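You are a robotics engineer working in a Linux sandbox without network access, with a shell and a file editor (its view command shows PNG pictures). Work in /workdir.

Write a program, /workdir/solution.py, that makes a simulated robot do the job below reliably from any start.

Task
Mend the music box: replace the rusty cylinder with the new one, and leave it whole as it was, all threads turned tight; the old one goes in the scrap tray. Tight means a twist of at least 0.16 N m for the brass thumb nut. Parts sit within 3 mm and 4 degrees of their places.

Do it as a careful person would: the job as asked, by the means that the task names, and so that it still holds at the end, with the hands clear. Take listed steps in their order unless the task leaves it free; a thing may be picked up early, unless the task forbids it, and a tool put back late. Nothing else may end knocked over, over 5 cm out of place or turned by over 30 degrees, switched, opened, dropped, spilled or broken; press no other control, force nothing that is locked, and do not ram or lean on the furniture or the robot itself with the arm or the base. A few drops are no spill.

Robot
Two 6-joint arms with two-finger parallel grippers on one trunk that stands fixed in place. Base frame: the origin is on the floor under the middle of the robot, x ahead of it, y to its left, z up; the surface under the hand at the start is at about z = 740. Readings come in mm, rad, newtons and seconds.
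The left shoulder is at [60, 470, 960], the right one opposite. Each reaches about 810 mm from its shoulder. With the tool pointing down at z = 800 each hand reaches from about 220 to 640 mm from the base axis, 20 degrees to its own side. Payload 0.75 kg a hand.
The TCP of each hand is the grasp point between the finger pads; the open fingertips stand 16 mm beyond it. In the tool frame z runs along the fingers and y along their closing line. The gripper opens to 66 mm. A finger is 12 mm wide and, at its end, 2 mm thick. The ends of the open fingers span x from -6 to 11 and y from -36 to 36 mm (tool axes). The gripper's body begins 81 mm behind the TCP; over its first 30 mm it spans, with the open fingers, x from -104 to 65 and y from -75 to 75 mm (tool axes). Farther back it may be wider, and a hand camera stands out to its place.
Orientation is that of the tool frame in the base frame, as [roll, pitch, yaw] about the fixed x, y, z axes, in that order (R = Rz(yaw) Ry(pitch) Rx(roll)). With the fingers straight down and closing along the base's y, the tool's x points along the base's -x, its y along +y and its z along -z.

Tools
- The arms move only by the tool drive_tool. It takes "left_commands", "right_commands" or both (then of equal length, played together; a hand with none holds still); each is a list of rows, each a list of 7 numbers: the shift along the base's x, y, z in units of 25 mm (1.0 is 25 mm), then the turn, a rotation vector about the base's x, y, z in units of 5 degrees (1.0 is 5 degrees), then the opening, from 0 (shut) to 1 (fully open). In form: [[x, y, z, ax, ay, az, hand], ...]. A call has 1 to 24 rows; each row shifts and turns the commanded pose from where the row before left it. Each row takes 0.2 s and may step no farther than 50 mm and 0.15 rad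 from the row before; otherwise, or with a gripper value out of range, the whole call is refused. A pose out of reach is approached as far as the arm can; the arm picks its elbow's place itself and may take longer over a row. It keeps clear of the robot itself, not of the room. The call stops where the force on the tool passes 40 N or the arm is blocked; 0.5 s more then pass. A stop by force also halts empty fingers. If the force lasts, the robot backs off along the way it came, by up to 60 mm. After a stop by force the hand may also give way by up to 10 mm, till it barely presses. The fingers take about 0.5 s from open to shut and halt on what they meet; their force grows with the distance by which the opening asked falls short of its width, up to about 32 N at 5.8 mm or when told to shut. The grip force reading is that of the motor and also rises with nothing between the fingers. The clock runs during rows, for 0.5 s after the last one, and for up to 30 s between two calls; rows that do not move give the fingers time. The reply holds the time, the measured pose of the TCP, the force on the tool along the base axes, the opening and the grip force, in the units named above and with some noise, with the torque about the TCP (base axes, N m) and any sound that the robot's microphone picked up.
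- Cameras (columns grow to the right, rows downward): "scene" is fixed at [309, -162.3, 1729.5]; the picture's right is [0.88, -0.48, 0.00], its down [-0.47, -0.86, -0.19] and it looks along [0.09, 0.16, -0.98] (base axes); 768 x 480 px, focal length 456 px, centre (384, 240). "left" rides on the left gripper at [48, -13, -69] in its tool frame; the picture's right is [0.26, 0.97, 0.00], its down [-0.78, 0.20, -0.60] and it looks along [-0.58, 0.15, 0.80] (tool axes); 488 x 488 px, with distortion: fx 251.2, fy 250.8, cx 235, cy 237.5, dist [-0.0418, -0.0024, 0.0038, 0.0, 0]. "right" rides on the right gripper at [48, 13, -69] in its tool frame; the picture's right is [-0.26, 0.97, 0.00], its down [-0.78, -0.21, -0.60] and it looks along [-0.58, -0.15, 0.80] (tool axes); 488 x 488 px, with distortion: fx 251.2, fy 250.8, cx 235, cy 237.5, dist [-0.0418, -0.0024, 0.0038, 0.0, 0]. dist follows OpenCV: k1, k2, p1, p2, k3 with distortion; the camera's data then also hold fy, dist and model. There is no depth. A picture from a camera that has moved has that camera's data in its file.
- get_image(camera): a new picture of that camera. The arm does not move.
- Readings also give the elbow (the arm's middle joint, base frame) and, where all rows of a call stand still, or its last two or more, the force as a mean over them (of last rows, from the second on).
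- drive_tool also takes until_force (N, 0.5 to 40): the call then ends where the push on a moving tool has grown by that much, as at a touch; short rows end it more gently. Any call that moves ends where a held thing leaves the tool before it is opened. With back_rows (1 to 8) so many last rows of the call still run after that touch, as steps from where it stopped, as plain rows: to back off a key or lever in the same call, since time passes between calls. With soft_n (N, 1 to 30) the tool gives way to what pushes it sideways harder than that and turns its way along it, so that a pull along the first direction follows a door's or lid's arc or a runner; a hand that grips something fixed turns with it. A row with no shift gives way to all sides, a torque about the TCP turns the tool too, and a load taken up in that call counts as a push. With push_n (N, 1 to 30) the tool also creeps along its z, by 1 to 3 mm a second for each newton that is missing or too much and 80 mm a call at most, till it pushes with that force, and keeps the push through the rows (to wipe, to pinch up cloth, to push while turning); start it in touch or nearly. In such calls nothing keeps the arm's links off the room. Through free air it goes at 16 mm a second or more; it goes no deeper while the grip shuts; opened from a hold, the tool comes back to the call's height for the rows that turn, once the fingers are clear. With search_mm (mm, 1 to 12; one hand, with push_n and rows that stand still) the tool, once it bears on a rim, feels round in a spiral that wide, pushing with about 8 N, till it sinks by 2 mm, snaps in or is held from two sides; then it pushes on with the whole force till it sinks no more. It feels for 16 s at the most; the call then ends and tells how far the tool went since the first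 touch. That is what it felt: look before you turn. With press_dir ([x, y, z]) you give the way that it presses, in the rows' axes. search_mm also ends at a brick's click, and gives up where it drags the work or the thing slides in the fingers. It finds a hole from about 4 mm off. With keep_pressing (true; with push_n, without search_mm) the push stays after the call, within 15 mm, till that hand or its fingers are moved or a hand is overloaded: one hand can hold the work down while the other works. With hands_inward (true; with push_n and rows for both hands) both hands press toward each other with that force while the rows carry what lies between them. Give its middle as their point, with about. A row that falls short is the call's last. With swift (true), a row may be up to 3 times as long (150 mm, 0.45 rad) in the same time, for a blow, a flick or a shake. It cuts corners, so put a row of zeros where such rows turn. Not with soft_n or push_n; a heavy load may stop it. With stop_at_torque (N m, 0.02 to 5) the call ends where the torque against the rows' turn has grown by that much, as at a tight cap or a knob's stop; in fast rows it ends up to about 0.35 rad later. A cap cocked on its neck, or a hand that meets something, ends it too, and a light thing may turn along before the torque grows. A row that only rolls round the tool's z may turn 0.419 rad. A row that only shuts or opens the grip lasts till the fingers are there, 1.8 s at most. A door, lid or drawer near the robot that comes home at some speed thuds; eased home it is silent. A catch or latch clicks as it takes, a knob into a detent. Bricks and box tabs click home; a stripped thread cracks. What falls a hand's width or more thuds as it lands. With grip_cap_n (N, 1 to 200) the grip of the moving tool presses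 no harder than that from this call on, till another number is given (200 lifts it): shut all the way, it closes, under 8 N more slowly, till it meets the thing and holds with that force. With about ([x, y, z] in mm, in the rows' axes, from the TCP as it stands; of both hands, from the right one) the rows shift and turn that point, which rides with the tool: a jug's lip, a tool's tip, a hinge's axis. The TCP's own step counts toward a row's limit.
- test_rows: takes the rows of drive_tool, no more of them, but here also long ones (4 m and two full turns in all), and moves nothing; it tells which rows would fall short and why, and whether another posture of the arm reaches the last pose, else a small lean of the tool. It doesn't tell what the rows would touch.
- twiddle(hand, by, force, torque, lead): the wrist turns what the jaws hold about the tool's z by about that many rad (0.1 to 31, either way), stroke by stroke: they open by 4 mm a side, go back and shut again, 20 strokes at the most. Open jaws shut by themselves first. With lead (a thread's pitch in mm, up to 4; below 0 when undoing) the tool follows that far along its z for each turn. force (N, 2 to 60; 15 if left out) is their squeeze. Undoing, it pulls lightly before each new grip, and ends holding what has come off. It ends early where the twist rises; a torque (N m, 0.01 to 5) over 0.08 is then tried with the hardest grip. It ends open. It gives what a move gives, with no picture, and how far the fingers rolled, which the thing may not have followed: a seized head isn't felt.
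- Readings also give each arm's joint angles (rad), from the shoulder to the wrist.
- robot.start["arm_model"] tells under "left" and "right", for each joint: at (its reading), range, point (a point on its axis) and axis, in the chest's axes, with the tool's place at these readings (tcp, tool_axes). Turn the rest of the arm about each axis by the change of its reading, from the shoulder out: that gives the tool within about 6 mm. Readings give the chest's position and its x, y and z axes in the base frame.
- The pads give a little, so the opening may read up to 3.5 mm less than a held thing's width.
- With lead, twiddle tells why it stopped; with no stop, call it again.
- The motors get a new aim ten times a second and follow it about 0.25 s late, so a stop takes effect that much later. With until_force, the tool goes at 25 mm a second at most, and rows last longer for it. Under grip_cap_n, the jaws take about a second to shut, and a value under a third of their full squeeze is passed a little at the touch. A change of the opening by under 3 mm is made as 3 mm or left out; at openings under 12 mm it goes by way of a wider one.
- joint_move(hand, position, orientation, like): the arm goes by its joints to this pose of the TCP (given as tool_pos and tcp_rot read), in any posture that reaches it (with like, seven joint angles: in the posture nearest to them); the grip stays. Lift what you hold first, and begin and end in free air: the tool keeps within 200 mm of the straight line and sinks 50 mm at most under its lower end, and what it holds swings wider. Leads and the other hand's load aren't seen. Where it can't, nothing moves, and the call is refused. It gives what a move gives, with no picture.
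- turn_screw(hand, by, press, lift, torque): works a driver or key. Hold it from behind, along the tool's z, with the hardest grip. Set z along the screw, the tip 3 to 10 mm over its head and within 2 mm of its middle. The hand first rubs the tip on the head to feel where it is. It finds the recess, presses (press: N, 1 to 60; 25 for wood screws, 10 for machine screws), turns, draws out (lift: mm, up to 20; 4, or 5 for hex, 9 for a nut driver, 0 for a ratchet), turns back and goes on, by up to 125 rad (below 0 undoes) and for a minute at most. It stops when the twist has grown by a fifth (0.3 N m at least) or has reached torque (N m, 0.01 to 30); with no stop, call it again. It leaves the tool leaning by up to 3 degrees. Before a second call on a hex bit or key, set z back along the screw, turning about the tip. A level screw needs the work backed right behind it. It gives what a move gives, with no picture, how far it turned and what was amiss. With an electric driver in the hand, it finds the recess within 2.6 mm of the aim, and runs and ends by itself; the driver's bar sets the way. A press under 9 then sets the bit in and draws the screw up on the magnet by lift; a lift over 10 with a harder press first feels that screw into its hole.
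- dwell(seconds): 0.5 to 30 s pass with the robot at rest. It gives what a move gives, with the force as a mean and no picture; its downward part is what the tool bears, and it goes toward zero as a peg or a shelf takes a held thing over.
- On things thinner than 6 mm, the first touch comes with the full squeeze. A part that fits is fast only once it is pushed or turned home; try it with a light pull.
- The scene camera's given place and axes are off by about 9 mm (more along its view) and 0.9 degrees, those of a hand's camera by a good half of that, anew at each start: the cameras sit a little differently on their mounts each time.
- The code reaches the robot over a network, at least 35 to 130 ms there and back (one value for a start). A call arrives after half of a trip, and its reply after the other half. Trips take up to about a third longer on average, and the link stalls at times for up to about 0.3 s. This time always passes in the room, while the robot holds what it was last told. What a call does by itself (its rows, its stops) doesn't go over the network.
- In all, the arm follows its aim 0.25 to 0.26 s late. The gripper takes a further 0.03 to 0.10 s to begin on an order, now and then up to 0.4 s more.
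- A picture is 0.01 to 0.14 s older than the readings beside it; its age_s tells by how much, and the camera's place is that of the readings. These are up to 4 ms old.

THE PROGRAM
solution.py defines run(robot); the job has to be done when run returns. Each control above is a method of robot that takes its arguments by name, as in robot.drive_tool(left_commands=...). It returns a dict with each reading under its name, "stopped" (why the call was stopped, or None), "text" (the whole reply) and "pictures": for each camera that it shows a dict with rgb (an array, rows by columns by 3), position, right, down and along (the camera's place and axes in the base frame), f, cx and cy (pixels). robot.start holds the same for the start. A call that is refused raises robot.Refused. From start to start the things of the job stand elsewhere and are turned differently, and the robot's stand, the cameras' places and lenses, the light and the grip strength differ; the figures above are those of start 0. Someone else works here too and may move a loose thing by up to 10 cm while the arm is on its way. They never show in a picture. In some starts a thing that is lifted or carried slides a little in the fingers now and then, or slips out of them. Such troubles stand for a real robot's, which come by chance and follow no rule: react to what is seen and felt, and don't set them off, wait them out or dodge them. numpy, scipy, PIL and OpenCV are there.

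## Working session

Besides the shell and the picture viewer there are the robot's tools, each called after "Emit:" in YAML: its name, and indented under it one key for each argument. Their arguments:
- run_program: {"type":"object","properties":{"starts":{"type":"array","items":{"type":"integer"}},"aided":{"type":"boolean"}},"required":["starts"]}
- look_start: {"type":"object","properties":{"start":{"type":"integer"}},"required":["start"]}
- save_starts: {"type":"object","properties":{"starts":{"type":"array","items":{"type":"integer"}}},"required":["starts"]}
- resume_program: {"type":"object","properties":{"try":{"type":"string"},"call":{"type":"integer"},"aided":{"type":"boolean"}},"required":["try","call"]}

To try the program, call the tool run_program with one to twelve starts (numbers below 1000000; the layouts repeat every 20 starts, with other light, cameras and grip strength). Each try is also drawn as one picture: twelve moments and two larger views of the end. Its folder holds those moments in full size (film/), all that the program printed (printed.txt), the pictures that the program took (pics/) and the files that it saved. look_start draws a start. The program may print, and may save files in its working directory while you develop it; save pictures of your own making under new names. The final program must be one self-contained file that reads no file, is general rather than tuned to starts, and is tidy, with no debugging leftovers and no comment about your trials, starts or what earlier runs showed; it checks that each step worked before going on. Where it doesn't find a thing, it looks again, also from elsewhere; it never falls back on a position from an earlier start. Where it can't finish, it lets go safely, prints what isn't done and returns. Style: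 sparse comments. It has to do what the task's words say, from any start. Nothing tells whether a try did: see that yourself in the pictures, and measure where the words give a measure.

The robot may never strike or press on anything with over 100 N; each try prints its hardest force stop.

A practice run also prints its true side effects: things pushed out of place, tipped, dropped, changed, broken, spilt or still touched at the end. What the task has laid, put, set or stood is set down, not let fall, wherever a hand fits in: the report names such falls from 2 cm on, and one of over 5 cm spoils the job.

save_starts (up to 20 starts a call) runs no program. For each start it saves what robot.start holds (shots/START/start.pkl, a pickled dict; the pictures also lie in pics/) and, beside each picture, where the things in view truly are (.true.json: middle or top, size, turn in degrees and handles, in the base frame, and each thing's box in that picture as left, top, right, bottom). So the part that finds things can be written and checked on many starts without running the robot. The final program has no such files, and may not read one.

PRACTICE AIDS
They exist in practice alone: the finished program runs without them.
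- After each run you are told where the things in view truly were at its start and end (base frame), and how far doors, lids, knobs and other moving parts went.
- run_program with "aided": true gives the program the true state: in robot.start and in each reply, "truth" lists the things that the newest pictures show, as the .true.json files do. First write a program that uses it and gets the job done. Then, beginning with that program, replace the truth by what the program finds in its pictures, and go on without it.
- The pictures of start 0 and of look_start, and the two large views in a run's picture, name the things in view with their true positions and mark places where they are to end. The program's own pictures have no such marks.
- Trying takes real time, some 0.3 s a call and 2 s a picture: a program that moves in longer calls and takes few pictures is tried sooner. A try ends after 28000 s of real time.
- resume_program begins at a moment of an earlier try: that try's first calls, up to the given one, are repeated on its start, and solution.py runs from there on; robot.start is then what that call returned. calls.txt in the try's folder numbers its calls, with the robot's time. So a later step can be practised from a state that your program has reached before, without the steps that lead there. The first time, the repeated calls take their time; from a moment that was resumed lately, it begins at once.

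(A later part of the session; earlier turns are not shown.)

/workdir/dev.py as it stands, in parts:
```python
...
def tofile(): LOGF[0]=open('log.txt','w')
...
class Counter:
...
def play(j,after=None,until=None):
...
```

```bash
cd /workdir && cat src/f_job.py; cat dev.py
```

```text
NUT_GRIP = (0, 0, 29.5)
NUT_GRIPS = [Grip(cost, hand_down(NUT_GRIP, heading), 24.8, opening)
             for cost, opening in ((0, 36), (3, 30)) for heading in np.arange(12) * np.pi / 6]
MOST_LEAN = 0.72
STROKE = 5.3
LIFT = 11.5
TWIST_WANTED, TWIST_ENOUGH = 0.22, 0.185


def cylinder_grips(shifts=(0, -10, 10, -20, 20)):
    return [Grip(cost + abs(x) / 10, hand_down((2 + x, 0, 11), heading), 25.4, opening)
            for cost, opening in ((0, 38), (3, 31)) for x in shifts for heading in (0, np.pi)]


def bridge_grips(leans=(0,)):
    return [Grip(5 * abs(lean), backed(hand_down((0, 0, 19.5), heading, lean), 9.0), 11.4, 30)
            for heading in (0, np.pi) for lean in leans]


def fallen_nut_grips(tilt):
    """Grips across the head or stem of a nut tipped about its y axis. Leaning ones let the hand turn it farther."""
    grips = []
    for (cost, height, width, opening), lean, depth, heading in itertools.product(
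            ((0, 21.4, 24.8, 36), (3, 21.4, 24.8, 30), (2, 7.0, 14.3, 23)),
            (MOST_LEAN, 0.6, 0.4, 0.2, 0, -0.35), (8, 12), (0, np.pi)):
        if height > 16 or tilt - lean > 1.55:
            cost += 30 * (max(tilt - lean, MOST_LEAN) - max(tilt - MOST_LEAN, MOST_LEAN)) + abs(lean) + (depth - 8) / 2
            tool = Pose(height * UP, rot([0, lean - tilt, 0])) * hand_down(depth * UP, heading) * Pose((-2.5, 0, 0))
            grips.append(Grip(cost, tool, width, opening))
    return grips


class Job(Bench):
    def __init__(self, robot):
        super().__init__(robot)
        self.arm, self.helper = self.cell.arms
        self.home = self.stand = self.way = None

    def steps(self):
        first, second = self.nuts
        return [('find the music box, the new cylinder and the tray', self.survey),
                ('take the cover off', self.take_cover_off),
                ('draw the case within reach', lambda: self.slide_case(self.stand)),
                ('undo the first thumb nut', lambda: self.unscrew(first)),
                ('undo the second thumb nut', lambda: self.unscrew(second)),
                ('take the bridge off', self.take_bridge_off),
                ('put the rusty cylinder in the scrap tray', self.scrap_old),
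                ('fit the new cylinder', self.fit_new),
                ('fit the bridge', self.fit_bridge),
                ('tighten the first thumb nut', lambda: self.screw_on(first)),
                ('tighten the second thumb nut', lambda: self.screw_on(second)),
                ('slide the case back', lambda: self.slide_case(self.home)),
                ('put the cover on', self.fit_cover),
                ('take the hands away', lambda: self.retire(self.busy))]

    def attempt(self, step):
        """Does a step. After a mishap it frees the hands, finds what has fallen and starts the step over."""
        for tries_left in range(5, -1, -1):
            try:
                self.free_hands()
                for part in self.parts:
                    if part.lost:
                        below = part.pose(part.middle) * (1, 1, 0) + MAT_Z * UP
                        self.find(self.handiest(below), part, below, 130)
                return step()
            except Exception as mishap:
                if not tries_left:
                    raise Failed(str(mishap)) from mishap
                print(f'Starting the step over: {mishap}')

    def free_hands(self):
        for arm in self.cell.arms:
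            self.feel(arm)
            if self.held(arm):
                self.park(self.held(arm), arm.pose.p)
            elif arm.grip < 1:
                self.back_off(arm, max(arm.opening + 12 * (arm.grip == 0), 30))

    def give_up(self):
        """Puts down what is held, at the worst straight below the hand, and takes the hands away."""
        for again in range(3):
                for arm in filter(self.held, self.cell.arms if again else ()):
                    self.creep(arm, arm.pose.raised(TABLE_Z - arm.pose.p[2]))
                    self.held(arm).set(self.held(arm).pose)
                self.free_hands()
                return self.busy and self.retire(self.busy)

    def survey(self):
        self.overviews = self.overviews or self.cell.locate()
        self.find(self.helper, self.tray, np.array([0, -230, MAT_Z]), 220)
        self.find(self.helper, self.new, np.array([-40, -230, MAT_Z]), 220, [self.helper.view])
        views = self.find(self.arm, self.cover, np.array([20, 100, MAT_Z + 100]), 200)
        under = self.cover.pose * COVER_SEAT.inv()
        fits = [self.fit(self.case, views, flat(*under.p[:2], MAT_Z, under.yaw + turn), self.case.spread(1.5))
                for turn in (0, np.pi)]
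        print('! case', [round(f.share, 2) for f in fits])
        self.case.set(max(fits, key=lambda f: f.share).pose)
        for part in (self.cover, self.bridge, self.old, *self.nuts):
            part.set(self.case.pose * part.seat, self.case)
        self.plan()

    def plan(self):
        """Chooses where the case is to stand for the work. Drawn straight across its length, it would tip."""
        self.home = self.stand = self.case.pose
        self.way = [(CASE, self.home)]
        tools = [seat * hand_down(NUT_GRIP, 0) for seat in NUT_SEATS] + [CYLINDER_SEAT * cylinder_grips()[0].tool]
        things = self.things(*self.group(self.case), self.cover)
        corners = np.array(list(itertools.product((-119, 143), (-60, 60), [0])))
        room = min(12, clearance(self.way, things) - 0.5)
        inward = unit(np.r_[self.arm.foot - self.home.p[:2], 0])

        def cost(shift):
            stretch = max(self.arm.stretch(self.home.moved(shift) * tool) for tool in tools)
            askew = max(abs(unit(shift) @ self.home.R[:, 1]) - 0.72, 0) + max(0.72 - unit(shift) @ inward, 0)
            return (max(stretch - 550, 0) / 4) ** 2 + np.linalg.norm(shift) * 0.5 + (40 + 1000 * askew) * shift.any()

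        for shift in sorted(np.array(list(itertools.product(range(-200, 41, 8), range(-40, 241, 8), [0]))), key=cost):
            way = [(CASE, self.home.moved(shift * t)) for t in np.linspace(1, 0, 7)]
            if not shift.any() or off_mat(way[0][1](corners)).max() < 0 and clearance(way, things) > room:
                self.stand, self.way = way[0][1], way
                return

    def fetch(self, arm, part, grips, then=(), rise=25):
        """Picks a part up. If it lies out of this hand's reach, the other one first puts it between them."""
        if part in self.nuts:
            self.stand_up(part)
        elif part.shape is CYLINDER and not part.carrier:
            self.roll_to_suit(self.nearest_arm(part.pose.p), part, grips)
        other = self.helper if arm is self.arm else self.arm
        if self.nearest_arm(part.pose.p) is other and self.best_grip(arm, part, grips, [part.pose])[0] > 8:
            self.pick(other, part, grips, rise=rise)
            holds = [(other, [part.as_held]), (arm, grips[:2])]
            between = (arm.foot + other.foot) / 2 + (200, 0)
            self.put(other, part, self.free_spot(part, between, np.pi / 8 * np.arange(-6, 7), holds))
        self.pick(arm, part, grips, then, rise)

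    def roll_to_suit(self, arm, cylinder, grips):
        """A cylinder looks the same however it is rolled: takes it to be rolled as suits the hand."""
        roll = np.arctan2(cylinder.pose.R[2, 1], cylinder.pose.R[2, 2])
        poses = [cylinder.pose * Pose(R=rot([angle - roll, 0, 0])) for angle in (0, -0.3, 0.3, -0.56, 0.56)]
        cylinder.set(min(poses, key=lambda pose: 6 * pose.tilt + self.best_grip(arm, cylinder, grips, [pose])[0]))

    def stand_up(self, nut):
        """Sets a fallen nut on its stem, in as many goes as the wrist needs."""
        for _ in range(6):
            tilt, arm = nut.pose.tilt, self.handiest(nut.pose.p)
            if tilt < 0.3:
                return
            heading = np.arctan2(*nut.pose.R[1::-1, 2]) if tilt < 2.9 else arm.bearing(nut.pose.p)
            nut.set(Pose(nut.pose.p, rot(heading * UP) @ rot([0, tilt, 0])))
            spins = [flat(0, 0, 0, spin) for spin in np.arange(8 if tilt > 2.9 else 1) * np.pi / 4]
            self.pick(arm, nut, [g._replace(tool=spin * g.tool) for g in fallen_nut_grips(tilt) for spin in spins])
            self.park(nut, nut.pose.p)
        raise Failed('a fallen thumb nut does not stand up')

    def knob_grips(self):
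        out = self.arm.bearing(self.case.pose.p) - self.case.pose.yaw
        return [Grip(6 * lean + abs(turn), backed(hand_down((0, 0, 87.7), out + turn, lean), 3.3), 20.0, 46)
                for lean in (0, 0.12, 0.24, 0.36, 0.48) for turn in (0, -0.5, 0.5)]

    def park(self, part, near):
        """Puts a held part aside, out of the way of the work to come."""
        arm, keep_free = part.carrier, [(hand_shape(50), self.stand * CYLINDER_SEAT * cylinder_grips()[0].tool)]
        turns, rest, holds = 0.4 * np.arange(-4, 5) if part.period else [0], None, []
        if part is self.cover:
            near, keep_free = np.array([20, MAT_CENTRE[1] + MAT_HALF[1] + 70]), keep_free + self.way
        elif part in self.nuts and part.local.tilt < 2.9:
            part.local = part.local * flat(0, 0, 0, np.arctan2(*part.local.R[2, 1::-1]))
            turns = np.pi / 6 * np.arange(-5, 7)
            rest = tipped(NUT, (0, max(np.pi - part.local.tilt - MOST_LEAN, 0), 0))
            if rest.tilt > 0.3:
                holds = [(arm, [g._replace(tool=g.tool.raised(25)) for g in fallen_nut_grips(rest.tilt)[:2]])]
        self.put(arm, part, self.free_spot(part, near, turns, [(arm, [part.as_held])] + holds, keep_free, rest))

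    def take_cover_off(self):
        self.pick(self.arm, self.cover, self.knob_grips(), rise=80 if self.cover.carrier else 40)
        self.plan()
        self.park(self.cover, None)

    def slide_case(self, goal):
        """Draws the case over the board by its bridge."""
        arm, case = self.arm, self.case
        for _ in range(3):
            if np.linalg.norm(goal.p - case.pose.p) < 18:
                return
            grips = bridge_grips((0, 0.15, -0.15, 0.3, -0.3, 0.45, -0.45))
            self.reach_for(arm, self.bridge, grips, [goal * BRIDGE_SEAT])
            if self.close(arm, self.bridge):
                self.draw(goal)
                arm.relax()
            self.let_go(arm, self.bridge, carrier=case)
            self.track(arm, case)
        if np.linalg.norm(goal.p - case.pose.p) > 30:
            raise Failed('the case does not slide')

    def draw(self, goal):
        """The hand bears half the weight, so that the board stays put, and leads sideways, where the arm is soft."""
        arm, case, level = self.arm, self.case, self.arm.pose.p[2]
        way = unit(goal.p - case.pose.p)
        for _ in range(90):
            before, left = arm.pose, goal.p - case.pose.p
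            out = unit(np.r_[before.p[:2] - arm.foot, 0])
            axes = np.array([out, np.cross(UP, out), UP]).T
            if left @ out * np.sign(way @ out) < 1.0:
                return
            aim, pull = unit(left + 8 * way) @ axes, -arm.force @ axes
            lead = (6.5 * aim + LIFT * UP - pull) * (0, 2.2, 0.2)
            lead[2] = min(lead[2], level + 3.5 - before.p[2])
            step = aim * min(np.linalg.norm(left), 8) * (abs(lead[1]) < 7 and lead[2] < 1.2)
            turn = np.clip(0.3 * wrap(goal.yaw - case.pose.yaw), -0.012, 0.012) * step.any()
            stopped = arm.nudge(np.r_[axes @ (step + lead), 0, 0, turn * (abs(arm.get('torque')[2]) < 0.2)])
            moved = (arm.pose.p - before.p) * (1, 1, 0)
            print('   draw', left @ axes, 'pull', pull, 'cmd', step + lead, 'moved', moved @ axes, 'z %.1f op %.1f' % (arm.pose.p[2], arm.opening))
            if stopped or abs(arm.opening - self.bridge.grip.width) > 1.3:
                return
            if np.linalg.norm(moved) > 1:
                view = arm.snap()
                shift = self.cell.follow_board(arm, view, moved)
                if off_mat(self.cover.pose.p) > 0:
                    self.cover.set(shift * self.cover.pose)
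                case.set(shift * case.pose.moved(moved))
                if not self.accept(case, self.fit(case, [arm.look(view)], case.pose, case.spread(4)), 0.3):
                    return

    def wrist_at(self, point, angle):
        """The upright tool at a point, turned so that the last joint stands at this angle."""
        tool = hand_down(point, self.arm.bearing(point))
        q = self.arm.joints_for(tool)
        if q is None:
            raise Failed('a thumb nut is out of reach')
        return hand_down(point, self.arm.bearing(point) + angle - q[5])

    def on_stud(self, nut):
        """Whether a nut is on its stud. If so, it goes with the case."""
        off = (self.case.pose * nut.seat).inv() * nut.pose
        if np.linalg.norm(off.p[:2]) > 3 or abs(off.p[2] - 3) > 5.5 or off.tilt > 0.25:
            return False
        nut.set(self.case.pose * nut.seat.raised(off.p[2]), self.case)
        return True

    def reach_for_stud(self, nut, angle):
        tool = nut.pose.inv() * self.wrist_at(nut.pose(NUT_GRIP), angle)
        self.reach_for(self.arm, nut, [NUT_GRIPS[0]._replace(tool=tool)])

    def regrip(self, nut, angle):
        """Lets go of a nut on its stud, winds the wrist back and takes it again. Tells how high it stands."""
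        arm = self.arm
        arm.set_grip(NUT_GRIPS[0].opening)
        arm.roll(angle - arm.q[5])
        self.track(arm, self.case, 1.5)
        fit = self.fit(nut, [arm.view], nut.pose, (0.5, 0.5, 2.0, 0, 0, 0))
        height = fit.pose.p[2] - (self.case.pose * nut.seat).p[2]
        nut.local = nut.seat.raised(height)
        tool = self.wrist_at(nut.pose(NUT_GRIP), angle)
        if np.linalg.norm(tool.p - arm.pose.p) > 12:
            self.reach_for_stud(nut, angle)
        elif np.linalg.norm((tool.p - arm.pose.p) / [1.3, 1.3, 2.0]) > 1:
            arm.move(tool.raised(15), step=8.0)
            self.approach(arm, tool)
        if not self.close(arm, nut):
            nut.set(nut.pose)
            nut.lost = True
            raise Failed('the fingers do not close on a thumb nut')
        return height

    def comes_off(self):
        """Tries the held nut with a light pull."""
        arm, start = self.arm, self.arm.pose
        arm.move(start.raised(1.5))
        for _ in range(8):
            if arm.force[2] < -7.5:
                break
            if arm.pose.p[2] > start.p[2] + 4:
                return True
            arm.nudge(np.r_[1.5 * UP, 0, 0, 0])
        arm.relax()
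        return False

    def unscrew(self, nut):
        if self.on_stud(nut):
            self.turn_off(nut)
        else:
            self.fetch(self.arm, nut, NUT_GRIPS)
        self.park(nut, self.case.pose(nut.seat.p) + (0, 140, 0))

    def turn_off(self, nut):
        arm = self.arm
        self.reach_for_stud(nut, -STROKE / 2)
        for _ in range(14):
            height = self.regrip(nut, -STROKE / 2)
            arm.roll(STROKE)
            nut.local = nut.seat.raised(min(height + STROKE / 2 / np.pi, 6.5))
            grip = arm.pose.inv() * nut.pose
            if height > 5.4 and self.comes_off():
                nut.set(arm.pose * grip, arm)
                return self.lift(arm, 20)
        raise Failed('a thumb nut does not come off')

    def take_bridge_off(self):
        self.fetch(self.arm, self.bridge, bridge_grips(), rise=30)
        self.park(self.bridge, self.case.pose.p + (0, 140, 0))

    def scrap_old(self):
        arm, old = self.helper, self.old
        self.fetch(arm, old, cylinder_grips([0]) if old.carrier else cylinder_grips(), rise=40)
        for _ in range(3):
            self.travel(arm, self.within_reach(arm, self.tray_spot() * old.local.inv(), 70))
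            if self.track(arm, self.tray) < 10:
                break
        self.put(arm, old, self.tray_spot())
        self.track(arm, self.tray, view=arm.view)
        if np.any(np.abs((self.tray.pose.inv() * old.pose)([(-58, 0, 0), (58, 0, 0)])) > (94, 54, 26)):
            raise Failed('the rusty cylinder does not lie in the tray')

    def tray_spot(self):
        tray, old = self.tray.pose, self.old
        beds = [tray * flat(x, y, 5.0, yaw) * LYING for x in (0, -15, 15) for y in (0, -12, 12) for yaw in (0, np.pi)]
        return min(beds, key=lambda bed: self.effort(self.helper, old, bed, old.as_held)
                   + np.linalg.norm(bed.p[:2] - tray.p[:2]) / 10 + 0.1 * abs(wrap(bed.yaw - old.pose.yaw)))

    def fit_new(self):
        self.fetch(self.arm, self.new, cylinder_grips(), [self.case.pose * CYLINDER_SEAT])
        self.install(self.arm, self.new, 19, 45)

    def fit_bridge(self):
        self.fetch(self.arm, self.bridge, bridge_grips(), [self.case.pose * BRIDGE_SEAT])
        self.install(self.arm, self.bridge, 13, 30)

    def start_nut(self, nut):
        """Sets a nut on its stud and gives it a first turn, till it holds against a light pull."""
        arm = self.arm
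        self.fetch(arm, nut, NUT_GRIPS)
        for _ in range(4):
            tool = self.wrist_at((self.case.pose * nut.seat)(NUT_GRIP), STROKE / 2)
            self.seat(arm, nut, 8, 30, 6.5, (tool * nut.local).yaw - self.case.pose.yaw)
            arm.nudge(np.r_[-1.5 * UP, 0, 0, 0])
            arm.roll(-STROKE, stop_at_torque=0.12)
            self.feel(arm)
            if not self.comes_off():
                return nut.set(self.case.pose * nut.seat.raised(5.7), self.case)
            self.lift(arm, 20)
        raise Failed('a thumb nut does not take on its thread')

    def twist(self):
        readings = [self.arm.get('torque')[2]]
        for _ in range(2):
            self.arm.rest(1)
            readings.append(self.arm.get('torque')[2])
        return np.mean(readings)

    def tighten(self, idle):
        """Turns the held nut on in small steps till it is tight or the pads slip. Tells the twist reached."""
        arm, twists = self.arm, [0.0]
        start = arm.pose
        for _ in range(20):
            arm.roll(-0.05)
            twists.append(self.twist() - idle)
            if np.mean(twists[-2:]) > TWIST_WANTED or np.linalg.norm((arm.pose.p - start.p)[:2]) > 2.0:
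                break
        print('twists', np.round(twists, 3), 'idle', idle, 'grip', arm.get('finger_force'))
        return np.convolve(twists, [0.5, 0.5], 'valid').max()

    def screw_on(self, nut):
        arm, idle, stops = self.arm, [0.03], 0
        if self.on_stud(nut) and nut.local.p[2] < nut.seat.p[2] + 4.5:
            self.reach_for_stud(nut, STROKE / 2)
        else:
            if nut.carrier:
                self.unscrew(nut)
            self.start_nut(nut)
        for _ in range(18):
            height = self.regrip(nut, STROKE / 2)
            print('height', height)
            if stops and height < 0.9:
                if self.tighten(max(np.median(idle), 0.02)) > TWIST_ENOUGH:
                    return self.let_go(arm, nut, carrier=self.case)
                continue
            if stops > 2:
                self.unscrew(nut)
                raise Failed('a thumb nut binds on its thread')
            start = arm.q[5]
            stops = stops + 1 if arm.roll(-STROKE, 0.4 if height > 1.6 else 0.13, stop_at_torque=0.08) else 0
            nut.local = nut.seat.raised(max(height - (start - arm.q[5]) / 2 / np.pi, 0))
            if height > 1.6 and not stops:
                idle.append(self.twist())
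        raise Failed('a thumb nut does not turn tight')

    def fit_cover(self):
        self.pick(self.arm, self.cover, self.knob_grips(), [self.case.pose * COVER_SEAT])
        self.install(self.arm, self.cover, 6.2, 80)


def run(robot):
    job = Job(robot)
    steps = job.steps()
    for done, (_, step) in enumerate(steps):
        try:
            job.attempt(step)
        except Failed as reason:
            job.give_up()
            print(f'Gave up: {reason}. Not done: {"; ".join(what for what, _ in steps[done:])}.')
            return
    print('The music box is mended and the rusty cylinder is in the scrap tray.')
# development loader: executes src/*.py in one namespace
import glob,os,pickle,numpy as np
np.set_printoptions(precision=2,suppress=True,linewidth=200)
for _f in sorted(glob.glob('/workdir/src/*.py')):
    exec(compile(open(_f).read(),_f,'exec'),globals())
VIEWS=[]
import builtins
LOGF=[None]
def say(*a): builtins.print(*a); print(*a) if LOGF[0] else None
def print(*a,**k):
    if LOGF[0]: builtins.print(*a,file=LOGF[0],flush=True)
    else: builtins.print(*a,**k)
def tofile(): LOGF[0]=open('log.txt','w')
_look=Arm.look
def _dlook(self,view=None):
    v=_look(self,view); v.tag=''; v.hand=self.name; VIEWS.append(v)
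    d={k:x for k,x in v.__dict__.items() if k not in ('smooth','light','free')}
    os.makedirs('views',exist_ok=True); pickle.dump(d,open('views/%03d.pkl'%(len(VIEWS)-1),'wb'))
    return v
Arm.look=_dlook
def loadview(f):
    v=View.__new__(View); v.__dict__.update(pickle.load(open(f,'rb')))
    v.smooth=cv2.GaussianBlur(v.rgb.astype(np.float32),(0,0),0.8); v.light=cv2.GaussianBlur(v.smooth.mean(2),(0,0),6)+20; v.free=np.ones(v.rgb.shape[:2],bool); v.mask_fingers(); return v
def deg(d): return np.r_[d[:3],np.degrees(d[3:])]
def truth_mat(truth):
    b=[x for x in truth if 'board' in x['name']][0]
    B=flat(*b['centre'][:2],0,np.radians(b['yaw']+90))*Pose((0,-10,0))
    out={}
    for x in truth:
        if 'centre' in x: out.setdefault(x['name'],B.inv()*flat(*x['centre'],np.radians(x['yaw'])))
    return B,out
def save(a,path):
    cv2.imwrite(path,np.ascontiguousarray(a[...,::-1]))

def overlay(v,items,scale=2,crop=None,gamma=0.7):
    im=cv2.resize((255*(v.rgb/255.)**gamma).astype(np.uint8),None,fx=scale,fy=scale,interpolation=cv2.INTER_CUBIC)
    allp=[]
    for i,(sh,po) in enumerate(items):
        s=Sighting(v,sh,po,items[:i]+items[i+1:],1)
        for u in (s.uv+0.5)*scale-0.5:
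            cv2.circle(im,(int(round(u[0]*16)),int(round(u[1]*16))),12,[(0,255,0),(255,0,255),(0,255,255),(255,0,0)][i%4],-1,cv2.LINE_AA,4)
    if crop is not None:
        c=(v.project(crop[0])*scale).astype(int); h=crop[1]
        im=cv2.copyMakeBorder(im,h,h,h,h,0); c=np.clip(c,0,int(488*scale)); im=im[c[1]:c[1]+2*h,c[0]:c[0]+2*h]
    return im
def sheet(ims,cols,path='/workdir/v/o1.png'):
    ims=list(ims)+[np.zeros_like(ims[0])]*(-len(ims)%cols)
    save(np.vstack([np.hstack(ims[i:i+cols]) for i in range(0,len(ims),cols)]),path)
class Counter:
    def __init__(s,robot,n=0): s._r=robot; s.n=n; s.start=robot.start; s.Refused=robot.Refused; s.log=[]
    def __getattr__(s,k):
        f=getattr(s._r,k)
        def g(**a):
            s.n+=1; r=f(**a)
            if 'truth' in r: s.truth=r['truth']
            return r
        return g
def checkpoint(name,cell,*state):
    r=cell.robot; rd=cell.reading; cell.robot=None; cell.reading={k:v for k,v in rd.items() if k!='pictures'}
    pickle.dump((r.n,len(VIEWS),cell,state),open(f'ck_{name}.pkl','wb')); cell.robot=r; cell.reading=rd
    print(f'== checkpoint {name} call {r.n} t {rd["t"]}')
def restore(path,robot):
    n,nv,cell,state=pickle.load(open('/workdir/runs/'+path,'rb')); cell.robot=Counter(robot,n); VIEWS.extend([None]*nv)
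    return (cell,)+state

# ---- logging hooks
LOG=[]
def _wrap(cls,name,post=None,pre=None):
    f=getattr(cls,name)
    def g(self,*a,**k):
        if pre: pre(self,*a,**k)
        r=f(self,*a,**k)
        if post: post(self,r,*a,**k)
        return r
    setattr(cls,name,g)
def _fitlog(self,r,part,views,guess,spread,frame=None):
    d=deg(r.pose.minus(guess))
    print('   fit v%d %-8s s%.1f share %.2f n %3d d %5.1f %5.1f %5.1f | %5.1f %5.1f %5.1f'%(len(VIEWS)-1,part.name[:8],spread[0],r.share,r.count,*d))
_wrap(Bench,'fit',_fitlog)
def _calllog(self,r,method,**k):
    p=self.pose; F=r[self.name+'_force']; T=r[self.name+'_torque']
    rows=k.get(self.name+'_commands',[])
    print('  c%d t%.0f %s n%d p %6.1f %6.1f %6.1f tilt %.1f q5 %5.2f op %.1f F %5.1f %5.1f %5.1f Tz %5.2f %s'%(self.cell.robot.n,r['t'],self.name[0],len(rows),*p.p,180-np.degrees(p.tilt),self.q[5],self.opening,*F,T[2],r['stopped'] or ''))
_wrap(Arm,'call',_calllog)
for _n in ('travel','reach_for','pick','put','seat','creep','find','let_go','lift'):
    _wrap(Bench,_n,pre=lambda self,arm,*a,_n=_n,**k: print(' >',_n,arm.name[0],*[getattr(x,'name',None) or (np.round(x.p,1) if isinstance(x,Pose) else '') for x in a]))
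_wrap(Bench,'creep',post=lambda s,r,*a,**k: print(' < creep left %.1f'%r))
_wrap(Arm,'look',post=lambda s,v,*a,**k: print('  look v%d grid %d %.2f'%(len(VIEWS)-1,*v.stat[:2]),deg(v.stat[2])))
def ck(name,job):
    cell=job.cell; r=cell.robot; rd=cell.reading; cell.robot=None; cell.reading={k:v for k,v in rd.items() if k!='pictures'}
    vs=[a.__dict__.pop('view',None) for a in cell.arms]
    pickle.dump((r.n,len(VIEWS),job),open(f'ck_{name}.pkl','wb'))
    for a,v in zip(cell.arms,vs): a.view=v
    cell.robot=r; cell.reading=rd
    print(f'== checkpoint {name} call {r.n} t {rd["t"]}')
def unck(path,robot):
    n,nv,job=pickle.load(open(glob.glob('/workdir/runs/'+path)[0],'rb')); job.cell.robot=Counter(robot,n); VIEWS.extend([None]*nv)
    shapes={'case':CASE,'cover':COVER,'bridge':BRIDGE,'thumb nut':NUT,'rusty cylinder':CYLINDER,'new cylinder':CYLINDER,'scrap tray':TRAY}
    import unittest.mock as m
    with m.patch.dict(globals(),{'Cell':lambda r:job.cell}): fresh=Job(None)
    for p,f in zip(job.parts,fresh.parts):
        for k,x in f.__dict__.items():
            if k not in ('carrier','local','lost','grip'): setattr(p,k,x)
        p.__dict__.setdefault('lost',False); p.__dict__.setdefault('grip',None)
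    for k,x in fresh.__dict__.items(): job.__dict__.setdefault(k,x)
    return job
import traceback
NAMES='survey open slid nut0 nut1 bridge scrap new bridge2 on0 on1 back cover end'.split()
def _guard(j,name,step):
    def g():
        try: return step()
        except Exception as e:
            print(traceback.format_exc()); say('! mishap in',name,repr(e),'call',j.cell.robot.n); j.nm=getattr(j,'nm',0)+1; ck('mishap%d'%j.nm,j); raise
    return g
def play(j,after=None,until=None):
    steps=list(zip(NAMES,[s for _,s in j.steps()]))
    for name,step in steps[NAMES.index(after)+1 if after else 0:NAMES.index(until)+1 if until else None]:
        try: j.attempt(_guard(j,name,step))
        except Failed as e:
            print(traceback.format_exc()); say('FAILED in',name,repr(e),'call',j.cell.robot.n); ck('fail',j)
            j.give_up()
            return
        ck(name,j)
    say('done',j.cell.robot.n,j.cell.reading['t'])
_wrap(Bench,'find',post=lambda s,r,arm,part,*a: print('! found',part.name,part.pose(part.middle),'tilt %.0f'%np.degrees(part.pose.tilt)))
```

```bash
cd /workdir && cat > solution.py <<'E'
import sys; sys.path.insert(0,'/workdir')
from dev import *
def run(robot):
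    tofile(); play(Job(Counter(robot)))
E
cp solution.py sol_full.py; cat digest.py; ls runs | tail -5; df -h . | tail -1
```

```text
"""short digest of a run's log: python3 digest.py 029_start200"""
import sys,re,glob
for pat in sys.argv[1:]:
  for d in sorted(glob.glob(f'/workdir/runs/{pat}*')):
    print('=====',d[14:]); out=[]
    for l in open(d+'/log.txt'):
        l=l.rstrip()
        m=re.match(r'   fit v(\d+) (.{8}) s(\S+) share (\S+) n +(\d+) d (.*)',l)
        if m:
            d_=[float(x) for x in m[6].replace('|','').split()]; s=float(m[3]); sh=float(m[4])
            if s!=5 and s!=1.5 and (max(map(abs,d_[:3]))>2 or max(map(abs,d_[3:]))>2 or sh<.33): out.append('[v%s %s s%g %.2f %s]'%(m[1],m[2].strip(),s,sh,' '.join('%.0f'%x for x in d_)))
        elif l.startswith('== checkpoint'): w=l.split(); print(w[2],w[4],' '.join(out)); out=[]
        elif 'stopped' in l and 'torque' not in l: out.append('STOP '+l.split()[0]+l[l.index('stopped')+7:][:70])
        elif l.startswith(' > reach_for'): out.append('R')
        elif l.startswith(' > find'): out.append('FIND')
        elif l.startswith(' < creep'):
            x=float(l.split()[-1])
            if abs(x)>1.5: out.append('left%.1f'%x)
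        elif l.startswith('height'): out.append('h%.1f'%float(l.split()[1]))
        elif l.startswith('twists'): out.append('tw'+' '.join(l[l.index('[')+1:l.index(']')].split()[-3:])+' g'+l.split()[-1])
        elif l.startswith('  look'):
            w=l.split()
            if int(w[3])<100 or float(w[4])<.75: out.append('(%s grid %s %s)'%(w[1],w[3],w[4]))
        elif l.startswith(('FAILED','step','!')): out.append(l)
    print(' '.join(out))
031_start205
032_start205
033_start205
034_start205
035_start205
/dev/vda        252G  7.8G   74G  10% /
```

Emit:
run_program:
  starts: [211,212,213,214,215,216,217,218]
  aided: true

```text
start 211: the program ran to its end; ended at 1324 s after 962 calls; force stops 0; side effects: none; picture: runs/036_start211/film.png
truly, at the start (base frame, mm): walnut music box case middle [422.0, 77.0, 788.0], turned -106.0 degrees; new cylinder middle [341.0, -237.0, 760.0], turned -83.0 degrees; steel bridge middle [436.0, 84.0, 830.0], turned -106.0 degrees; glazed cover middle [425.0, 87.0, 832.0], turned -106.0 degrees; brass thumb nut middle [458.0, 163.0, 836.0], turned -106.0 degrees; brass thumb nut middle [414.0, 5.0, 836.0], turned -106.0 degrees; rusty cylinder middle [436.0, 84.0, 815.0], turned -106.0 degrees; scrap tray top [472.0, -264.0, 750.0], turned -90.0 degrees; blue craft board middle [385.0, -3.0, 755.0], turned -90.0 degrees; scrap tray middle [472.0, -264.0, 759.0], turned -90.0 degrees; music box leaflet middle [741.0, -46.0, 873.0], turned -99.0 degrees
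truly, at the end (base frame, mm): walnut music box case middle [426.0, 77.0, 788.0], turned -106.0 degrees; new cylinder middle [441.0, 83.0, 815.0], turned -106.0 degrees; steel bridge middle [441.0, 84.0, 830.0], turned -106.0 degrees; glazed cover middle [429.0, 88.0, 832.0], turned -106.0 degrees; brass thumb nut middle [463.0, 163.0, 836.0], turned -10.0 degrees; brass thumb nut middle [419.0, 5.0, 836.0], turned -49.0 degrees; rusty cylinder middle [472.0, -263.0, 765.0], turned 90.0 degrees; scrap tray top [472.0, -264.0, 750.0], turned -90.0 degrees; scrap tray middle [472.0, -264.0, 759.0], turned -90.0 degrees; blue craft board middle [385.0, -3.0, 755.0], turned -90.0 degrees
done 962 1324.4

start 212: the program ran to its end; ended at 1216 s after 867 calls; force stops 0; side effects: none; picture: runs/036_start212/film.png
truly, at the start (base frame, mm): walnut music box case middle [369.0, 196.0, 788.0], turned -68.0 degrees; new cylinder middle [282.0, -122.0, 767.0], turned -89.0 degrees; steel bridge middle [377.0, 211.0, 830.0], turned -68.0 degrees; glazed cover middle [365.0, 206.0, 832.0], turned -68.0 degrees; brass thumb nut middle [345.0, 286.0, 836.0], turned -68.0 degrees; brass thumb nut middle [408.0, 135.0, 836.0], turned -68.0 degrees; rusty cylinder middle [377.0, 211.0, 815.0], turned -68.0 degrees; scrap tray top [431.0, -89.0, 750.0], turned 120.0 degrees; scrap tray middle [431.0, -89.0, 759.0], turned 120.0 degrees; blue craft board middle [357.0, 119.0, 755.0], turned -89.0 degrees; music box leaflet middle [684.0, 63.0, 873.0], turned -96.0 degrees
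truly, at the end (base frame, mm): walnut music box case middle [367.0, 197.0, 788.0], turned -67.0 degrees; new cylinder middle [374.0, 212.0, 815.0], turned -67.0 degrees; steel bridge middle [375.0, 211.0, 830.0], turned -67.0 degrees; glazed cover middle [364.0, 206.0, 832.0], turned -66.0 degrees; brass thumb nut middle [342.0, 287.0, 836.0], turned 1.0 degrees; brass thumb nut middle [407.0, 136.0, 836.0], turned -16.0 degrees; rusty cylinder middle [430.0, -87.0, 765.0], turned -61.0 degrees; scrap tray top [431.0, -89.0, 750.0], turned 120.0 degrees; blue craft board middle [357.0, 119.0, 755.0], turned -89.0 degrees; scrap tray middle [431.0, -89.0, 759.0], turned 120.0 degrees; keepsake box middle [545.0, -500.0, 764.0], turned -90.0 degrees
done 867 1216.4

start 213: the program ran to its end; ended at 1306 s after 966 calls; force stops 0; side effects: none; picture: runs/036_start213/film.png
truly, at the start (base frame, mm): walnut music box case middle [493.0, 255.0, 788.0], turned -62.0 degrees; new cylinder middle [378.0, -157.0, 767.0], turned -90.0 degrees; steel bridge middle [499.0, 270.0, 830.0], turned -62.0 degrees; glazed cover middle [488.0, 264.0, 832.0], turned -62.0 degrees; brass thumb nut middle [461.0, 343.0, 836.0], turned -62.0 degrees; brass thumb nut middle [537.0, 197.0, 836.0], turned -62.0 degrees; rusty cylinder middle [499.0, 270.0, 815.0], turned -62.0 degrees; scrap tray top [543.0, -179.0, 750.0], turned -90.0 degrees; blue craft board middle [457.0, 83.0, 755.0], turned -90.0 degrees; scrap tray middle [543.0, -179.0, 759.0], turned -90.0 degrees
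truly, at the end (base frame, mm): walnut music box case middle [489.0, 254.0, 788.0], turned -63.0 degrees; new cylinder middle [496.0, 268.0, 815.0], turned -63.0 degrees; steel bridge middle [496.0, 268.0, 830.0], turned -63.0 degrees; glazed cover middle [484.0, 264.0, 832.0], turned -63.0 degrees; brass thumb nut middle [458.0, 341.0, 836.0], turned 1.0 degrees; brass thumb nut middle [532.0, 195.0, 836.0], turned 1.0 degrees; rusty cylinder middle [542.0, -180.0, 765.0], turned -90.0 degrees; scrap tray top [544.0, -179.0, 750.0], turned -90.0 degrees; scrap tray middle [544.0, -179.0, 759.0], turned -90.0 degrees; blue craft board middle [458.0, 83.0, 755.0], turned -90.0 degrees
done 966 1305.7

start 214: the program ran to its end; ended at 1396 s after 1038 calls; force stops 0; side effects: none; picture: runs/036_start214/film.png
truly, at the start (base frame, mm): walnut music box case middle [417.0, 97.0, 788.0], turned -68.0 degrees; new cylinder middle [279.0, -179.0, 767.0], turned -89.0 degrees; steel bridge middle [424.0, 111.0, 830.0], turned -68.0 degrees; glazed cover middle [413.0, 106.0, 832.0], turned -68.0 degrees; brass thumb nut middle [394.0, 187.0, 836.0], turned -68.0 degrees; brass thumb nut middle [455.0, 35.0, 836.0], turned -68.0 degrees; rusty cylinder middle [424.0, 111.0, 815.0], turned -68.0 degrees; scrap tray top [444.0, -200.0, 750.0], turned -89.0 degrees; scrap tray middle [444.0, -200.0, 759.0], turned -89.0 degrees; blue craft board middle [357.0, 62.0, 755.0], turned -89.0 degrees; music box leaflet middle [704.0, 123.0, 873.0], turned -77.0 degrees
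truly, at the end (base frame, mm): walnut music box case middle [415.0, 97.0, 788.0], turned -87.0 degrees; new cylinder middle [426.0, 108.0, 815.0], turned -87.0 degrees; steel bridge middle [426.0, 108.0, 830.0], turned -87.0 degrees; glazed cover middle [415.0, 108.0, 832.0], turned -87.0 degrees; brass thumb nut middle [422.0, 190.0, 836.0], turned -23.0 degrees; brass thumb nut middle [431.0, 27.0, 836.0], turned -37.0 degrees; rusty cylinder middle [443.0, -201.0, 765.0], turned -89.0 degrees; scrap tray top [444.0, -200.0, 750.0], turned -90.0 degrees; scrap tray middle [444.0, -200.0, 759.0], turned -90.0 degrees; blue craft board middle [357.0, 61.0, 755.0], turned -90.0 degrees; keepsake box middle [545.0, -550.0, 764.0], turned -90.0 degrees
done 1038 1396.3

start 215: the program ran to its end; ended at 1413 s after 966 calls; force stops 0; side effects: none; picture: runs/036_start215/film.png
truly, at the start (base frame, mm): walnut music box case middle [439.0, 102.0, 788.0], turned -37.0 degrees; new cylinder middle [361.0, -274.0, 760.0], turned -104.0 degrees; steel bridge middle [438.0, 118.0, 830.0], turned -37.0 degrees; glazed cover middle [431.0, 109.0, 832.0], turned -37.0 degrees; brass thumb nut middle [372.0, 167.0, 836.0], turned -37.0 degrees; brass thumb nut middle [504.0, 69.0, 836.0], turned -37.0 degrees; rusty cylinder middle [438.0, 118.0, 815.0], turned -37.0 degrees; scrap tray top [491.0, -254.0, 750.0], turned -90.0 degrees; blue craft board middle [407.0, 8.0, 755.0], turned -90.0 degrees; scrap tray middle [491.0, -254.0, 759.0], turned -90.0 degrees
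truly, at the end (base frame, mm): walnut music box case middle [440.0, 103.0, 788.0], turned -37.0 degrees; new cylinder middle [440.0, 118.0, 815.0], turned -37.0 degrees; steel bridge middle [439.0, 118.0, 830.0], turned -37.0 degrees; glazed cover middle [432.0, 110.0, 832.0], turned -37.0 degrees; brass thumb nut middle [374.0, 169.0, 836.0], turned -15.0 degrees; brass thumb nut middle [504.0, 69.0, 836.0], turned -11.0 degrees; rusty cylinder middle [490.0, -254.0, 765.0], turned 89.0 degrees; scrap tray top [492.0, -254.0, 750.0], turned -90.0 degrees; scrap tray middle [492.0, -254.0, 759.0], turned -90.0 degrees; blue craft board middle [408.0, 8.0, 755.0], turned -90.0 degrees
done 966 1413.0

start 216: the program did not end by itself; ended at 650 s after 501 calls; force stops 0; side effects: tune drum is still touched; picture: runs/036_start216/film.png
truly, at the start (base frame, mm): walnut music box case middle [471.0, 38.0, 788.0], turned -107.0 degrees; new cylinder middle [312.0, -207.0, 767.0], turned -92.0 degrees; steel bridge middle [485.0, 45.0, 830.0], turned -107.0 degrees; glazed cover middle [474.0, 48.0, 832.0], turned -107.0 degrees; brass thumb nut middle [509.0, 123.0, 836.0], turned -107.0 degrees; brass thumb nut middle [462.0, -33.0, 836.0], turned -107.0 degrees; rusty cylinder middle [485.0, 45.0, 815.0], turned -107.0 degrees; scrap tray top [476.0, -236.0, 750.0], turned -92.0 degrees; scrap tray middle [476.0, -236.0, 759.0], turned -92.0 degrees; blue craft board middle [401.0, 30.0, 755.0], turned -92.0 degrees
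truly, at the end (base frame, mm): walnut music box case middle [403.0, 202.0, 788.0], turned -108.0 degrees; new cylinder middle [311.0, -206.0, 767.0], turned -92.0 degrees; steel bridge middle [400.0, 389.0, 758.0], turned -16.0 degrees; glazed cover middle [456.0, 554.0, 787.0], turned -176.0 degrees; brass thumb nut middle [451.0, 422.0, 759.0], turned 149.0 degrees; brass thumb nut middle [324.0, 320.0, 759.0], turned 155.0 degrees; rusty cylinder middle [474.0, -233.0, 764.0], turned -92.0 degrees; scrap tray top [476.0, -235.0, 750.0], turned -92.0 degrees; scrap tray middle [476.0, -235.0, 759.0], turned -92.0 degrees; blue craft board middle [401.0, 30.0, 755.0], turned -92.0 degrees; music box leaflet middle [743.0, -83.0, 873.0], turned -91.0 degrees

start 217: the simulator could not run this start; take another

start 218: the simulator could not run this start; take another
```

```bash
cd /workdir; ls runs | tail -9; tail -5 runs/036_start216/log.txt; cat runs/036_start216/printed.txt | tail; tail -3 runs/036_start216/calls.txt; ls runs/036_start217 runs/036_start218 2>&1 | head; free -m; python3 digest.py 036 | cut -c1-420
```

```text
035_start205
036_start211
036_start212
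036_start213
036_start214
036_start215
036_start216
036_start217
036_start218
  c498 t648 r n1 p  -78.9 -230.5  779.0 tilt 0.4 q5  2.36 op 38.0 F   1.0   0.2   1.5 Tz  0.03 
  c499 t649 r n1 p  -79.5 -231.0  777.6 tilt 0.5 q5  2.36 op 38.0 F   1.1   0.7   0.9 Tz  0.02 
 < creep left -0.4
  c500 t650 r n1 p  -80.0 -231.8  776.7 tilt 0.6 q5  2.36 op 25.2 F   1.2   0.6  10.5 Tz  0.09 
  look v84 grid 2817 0.93 [-0.22 -0.13  0.11  0.05  0.04 -0.  ]
499 649.0 s drive_tool
500 650.0 s drive_tool
501 650.1 s get_image
runs/036_start217:
ck_bridge.pkl
ck_mishap1.pkl
ck_new.pkl
ck_nut0.pkl
ck_nut1.pkl
ck_open.pkl
ck_scrap.pkl
ck_slid.pkl
ck_survey.pkl
               total        used        free      shared  buff/cache   available
Mem:            3984         381        2797          13        1039        3603
Swap:              0           0           0
===== 036_start211
survey 40 FIND ! examine scrap tray 0.58 0.59 [  85.38 -250.65  758.5 ] tilt 0 ! found scrap tray [  85.38 -250.65  758.5 ] tilt 0 FIND ! examine new cylinder 0.45 0.39 [ -45.   -223.73  760.  ] tilt 1 ! found new cylinder [ -45.   -223.73  760.  ] tilt 1 FIND ! examine cover 0.59 0.52 [ 41.14  99.49 830.75] tilt 0 ! found cover [ 41.14  99.49 830.75] tilt 0 ! case [np.float64(0.12), np.float64(0.31)]
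open 72 R
slid 121 R
nut0 232 R left-1.9 [v43 thumb nu s2 0.30 -0 1 -2 0 0 0] [v43 thumb nu s8 0.30 -0 1 -2 0 0 0]
nut1 353 R
bridge 383 R
scrap 452 R [v66 rusty cy s4 0.33 1 -8 0 0 0 0] [v66 rusty cy s14 0.47 1 -8 0 0 0 1] R [v70 scrap tr s4 0.79 -0 -2 0 0 0 -0]
new 535 R [v75 new cyli s2 0.40 0 -1 -2 -3 -0 -0] [v75 new cyli s8 0.40 0 -1 -2 -3 -0 -0] R ! installed new cylinder off 0.9 share 0.52 chi 5
bridge2 578 R [v89 bridge s3 0.56 0 -1 -2 -1 1 -0] ! installed bridge off 0.4 share 0.56 chi 2
on0 734 R h5.6 h5.1 h4.0 h3.3 h2.1 h1.5 h0.8 h1.0 h0.5 tw0.16 0.25 0.26 g31.7
on1 870 R h5.6 h4.8 h4.1 h3.3 h2.0 h1.3 h0.7 h0.4 tw0.15 0.2 0.25 g31.4
back 925 R
cover 961 R ! installed cover off 1.0 share 0.66 chi 5
end 962 

===== 036_start212
survey 40 FIND ! examine scrap tray 0.61 0.67 [  69.27 -198.59  758.5 ] tilt 0 ! found scrap tray [  69.27 -198.59  758.5 ] tilt 0 FIND ! examine new cylinder 0.49 0.44 [ -79.75 -229.86  767.  ] tilt 0 ! found new cylinder [ -79.75 -229.86  767.  ] tilt 0 FIND ! examine cover 0.56 0.49 [ 11.09  96.58 830.75] tilt 0 ! found cover [ 11.09  96.58 830.75] tilt 0 ! case [np.float64(0.13), np.float64(0.3)]
open 73 R
slid 73 
nut0 181 R
nut1 321 R
bridge 352 R
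scrap 419 R [v50 rusty cy s4 0.50 -5 6 0 -0 -0 1] R
new 498 R R ! installed new cylinder off 0.7 share 0.51 chi 2
bridge2 540 R ! installed bridge off 0.2 share 0.50 chi 0
on0 681 R h5.7 h4.7 h3.9 h3.0 h2.3 h1.4 h0.7 h0.6 tw0.13 0.28 0.26 g32.0
on1 829 R h5.7 h5.0 h4.1 h3.2 h2.3 h1.5 h0.8 h0.6 tw0.21 0.21 0.3 g32.2
back 829 
cover 866 R ! installed cover off 0.5 share 0.65 chi 1
end 867 

===== 036_start213
survey 38 FIND ! examine scrap tray 0.69 0.63 [  84.27 -252.78  758.5 ] tilt 0 ! found scrap tray [  84.27 -252.78  758.5 ] tilt 0 FIND ! examine new cylinder 0.51 0.45 [ -79.9  -229.84  767.  ] tilt 0 ! found new cylinder [ -79.9  -229.84  767.  ] tilt 0 FIND ! examine cover 0.59 0.52 [ 32.24 191.68 830.75] tilt 0 ! found cover [ 32.24 191.68 830.75] tilt 0 ! case [np.float64(0.15), np.float64(0.33)]
open 69 R (v14 grid 103 0.59) (v15 grid 273 0.74)
slid 69 
nut0 186 R [v26 thumb nu s2 0.28 -1 1 -4 0 0 0] [v26 thumb nu s8 0.28 -1 1 -4 0 0 0]
nut1 354 R left-1.9
bridge 385 R
scrap 458 R [v49 rusty cy s4 0.17 8 1 0 0 -0 2] [v49 rusty cy s14 0.28 -18 -7 0 0 0 2] FIND ! examine rusty cylinder 0.46 0.42 [-164.54  -67.08  760.  ] tilt 1 ! found rusty cylinder [-164.54  -67.08  760.  ] tilt 1 R [v58 scrap tr s4 0.77 1 2 0 0 0 0]
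new 537 R left1.6 R ! installed new cylinder off 0.6 share 0.49 chi 4
bridge2 580 R [v73 bridge s2 0.39 -0 0 -5 -0 -0 -0] [v73 bridge s8 0.38 -0 0 -5 -0 -0 -0] [v75 bridge s3 0.52 0 -0 -2 -2 -0 -0] ! installed bridge off 0.5 share 0.52 chi 2
on0 744 R h5.3 h4.6 h3.7 h2.6 h2.0 h0.9 h0.2 h0.1 tw0.2 0.23 0.26 g28.8
on1 930 R h5.8 h5.2 h4.4 h3.4 h2.6 [v99 case s14 0.48 -3 -1 0 0 0 -1] h1.8 left-1.8 h0.2 h0.6 tw0.2 0.22 0.28 g28.9
back 930 
cover 965 R (v103 grid 75 0.52) (v104 grid 0 0.00) [v105 cover s2 0.60 0 -0 -1 -0 -0 -2] ! installed cover off 0.8 share 0.66 chi 3
end 966 

===== 036_start214
survey 40 FIND [v3 scrap tr s6 0.68 1 1 -2 0 -2 -0] ! examine scrap tray 0.63 0.61 [  84.07 -253.06  758.5 ] tilt 0 ! found scrap tray [  84.07 -253.06  758.5 ] tilt 0 FIND ! examine new cylinder 0.43 0.38 [ -80.09 -229.86  767.  ] tilt 0 ! found new cylinder [ -80.09 -229.86  767.  ] tilt 0 FIND ! examine cover 0.58 0.52 [ 57.19  54.63 830.75] tilt 0 ! found cover [ 57.19  54.63 830.75] tilt 0 ! case [np.float64(0.1
open 74 R
slid 111 R
nut0 231 R left-1.8
nut1 374 R
bridge 405 R
scrap 479 R [v60 rusty cy s4 0.46 -7 -2 0 0 0 0] R [v64 scrap tr s4 0.66 1 2 0 0 0 -0] [v66 scrap tr s4 0.70 1 3 0 0 0 0]
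new 549 R [v70 new cyli s2 0.43 0 -0 -3 -1 -0 0] [v70 new cyli s8 0.43 0 -0 -3 -1 -0 0] R left3.8 ! installed new cylinder off 0.6 share 0.55 chi 2
bridge2 590 R ! installed bridge off 0.3 share 0.56 chi 1
on0 742 R h5.6 h4.7 h4.0 h3.2 h2.3 h1.5 h0.7 h0.2 tw0.18 0.23 0.26 g33.4
on1 952 R [v99 thumb nu s2 0.52 1 -2 0 0 0 0] h5.7 h4.7 h4.1 h3.1 R [v107 case s4 0.15 0 -3 0 0 0 -0] [v107 case s14 0.20 -6 -6 0 0 0 0] FIND ! examine case 0.55 0.48 [ 14.63  71.96 788.  ] tilt 0 ! found case [ 14.63  71.96 788.  ] tilt 0 h2.2 R [v114 case s4 0.21 -4 -5 0 0 0 0] [v114 case s14 0.45 -11 -10 0 0 0 -7] h1.5 [v117 case s14 0.41 -6 -1 0 0 0 -3] R [v118 case s4 0.24 -4 -5 0 0 0 -0] [v118 case s14 0.44 -9 
back 996 R
cover 1037 R (v137 grid 253 0.67) ! installed cover off 0.5 share 0.67 chi 1
end 1038 

===== 036_start215
survey 40 FIND ! examine scrap tray 0.66 0.66 [  85.34 -250.78  758.5 ] tilt 0 ! found scrap tray [  85.34 -250.78  758.5 ] tilt 0 FIND ! examine new cylinder 0.50 0.44 [ -45.2  -272.37  760.  ] tilt 1 ! found new cylinder [ -45.2  -272.37  760.  ] tilt 1 FIND ! examine cover 0.63 0.56 [ 23.06 110.77 830.75] tilt 0 ! found cover [ 23.06 110.77 830.75] tilt 0 ! case [np.float64(0.15), np.float64(0.33)]
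open 71 R
slid 109 R
nut0 214 R [v37 thumb nu s2 0.28 -0 1 -2 0 0 0] [v37 thumb nu s8 0.28 -0 1 -2 0 0 0]
nut1 340 R
bridge 372 R
scrap 443 R [v60 rusty cy s4 0.14 0 -4 0 0 -0 -1] [v60 rusty cy s14 0.29 9 15 0 -0 -0 -2] FIND ! examine rusty cylinder 0.55 0.50 [-112.49    9.85  760.  ] tilt 1 ! found rusty cylinder [-112.49    9.85  760.  ] tilt 1 R
new 524 R R ! installed new cylinder off 0.6 share 0.57 chi 2
bridge2 563 R ! installed bridge off 0.6 share 0.57 chi 1
on0 712 R h5.4 h4.6 h3.8 h2.8 h2.2 h1.1 h0.4 h0.2 tw0.17 0.21 0.27 g33.5
on1 888 R h5.4 h4.8 h3.9 h3.1 h2.1 h1.6 left-2.0 h0.4 h0.3 tw0.13 0.22 0.25 g32.6
back 929 R
cover 965 R (v125 grid 319 0.66) (v126 grid 202 0.64) ! installed cover off 0.7 share 0.72 chi 2
end 966 

===== 036_start216
survey 40 FIND ! examine scrap tray 0.61 0.64 [  85.31 -250.75  758.5 ] tilt 0 ! found scrap tray [  85.31 -250.75  758.5 ] tilt 0 FIND ! examine new cylinder 0.50 0.45 [ -79.82 -229.87  767.  ] tilt 0 ! found new cylinder [ -79.82 -229.87  767.  ] tilt 0 FIND ! examine cover 0.66 0.60 [ 72.16  32.17 830.75] tilt 0 ! found cover [ 72.16  32.17 830.75] tilt 0 ! case [np.float64(0.13), np.float64(0.33)]
open 73 R [v15 cover s2 0.69 -2 -6 -0 -4 1 -0]
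slid 145 R
nut0 262 R [v52 thumb nu s2 0.36 -1 1 -3 0 0 0] [v52 thumb nu s8 0.36 -1 2 -3 0 0 0]
nut1 382 R
bridge 414 R
scrap 484 R [v75 rusty cy s4 0.52 -8 -1 0 -0 -0 0] R
R
===== 036_start217
survey 40 FIND ! examine scrap tray 0.64 0.65 [  85.32 -250.72  758.5 ] tilt 0 ! found scrap tray [  85.32 -250.72  758.5 ] tilt 0 FIND ! examine new cylinder 0.47 0.41 [ -54.   -217.57  760.  ] tilt 1 ! found new cylinder [ -54.   -217.57  760.  ] tilt 1 FIND ! examine cover 0.66 0.59 [  2.12  39.9  830.75] tilt 0 ! found cover [  2.12  39.9  830.75] tilt 0 ! case [np.float64(0.16), np.float64(0.33)]
open 72 R
slid 128 R
mishap1 224 R STOP c224 in row 6 (left hand): the held thing left the tool; the commanded pos ! mishap in nut0 Failed('the thumb nut has slipped from the fingers') call 224
nut0 305 FIND ! examine thumb nut 0.48 0.42 [ 34.87 378.72 757.47] tilt 71 ! found thumb nut [ 34.87 378.72 757.47] tilt 71 R R
nut1 431 R
bridge 464 R
scrap 534 R [v80 rusty cy s4 0.17 0 2 0 0 -0 -2] [v80 rusty cy s14 0.50 6 12 0 -0 0 -2] R [v85 rusty cy s2 0.57 -0 -0 -4 2 -0 -0] [v86 scrap tr s4 0.81 0 -3 0 0 0 0]
new 609 R [v89 new cyli s8 0.40 1 0 -2 1 -3 0] R ! installed new cylinder off 0.4 share 0.51 chi 2
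R
===== 036_start218
survey 38 FIND ! examine scrap tray 0.63 0.62 [  79.24 -210.52  758.5 ] tilt 0 ! found scrap tray [  79.24 -210.52  758.5 ] tilt 0 FIND ! examine new cylinder 0.50 0.46 [ -79.62 -229.69  767.  ] tilt 0 ! found new cylinder [ -79.62 -229.69  767.  ] tilt 0 FIND ! examine cover 0.61 0.55 [ 30.87 151.57 830.75] tilt 0 ! found cover [ 30.87 151.57 830.75] tilt 0 ! case [np.float64(0.11), np.float64(0.31)]
open 69 R
slid 134 R [v20 case s4 0.46 -0 -1 0 0 0 2]
nut0 267 R [v49 thumb nu s2 0.32 -1 1 -2 0 0 0] [v49 thumb nu s8 0.32 -1 1 -2 0 0 0]
nut1 390 R
bridge 425 R
scrap 498 R [v72 rusty cy s4 0.22 6 1 0 -0 0 2] [v72 rusty cy s14 0.50 -20 -1 0 0 -0 2] R
new 577 R R ! installed new cylinder off 0.2 share 0.52 chi 1
bridge2 619 R left-2.3 [v95 bridge s3 0.61 1 -0 -4 -1 2 -0] ! installed bridge off 1.1 share 0.61 chi 9
R left-1.7
```

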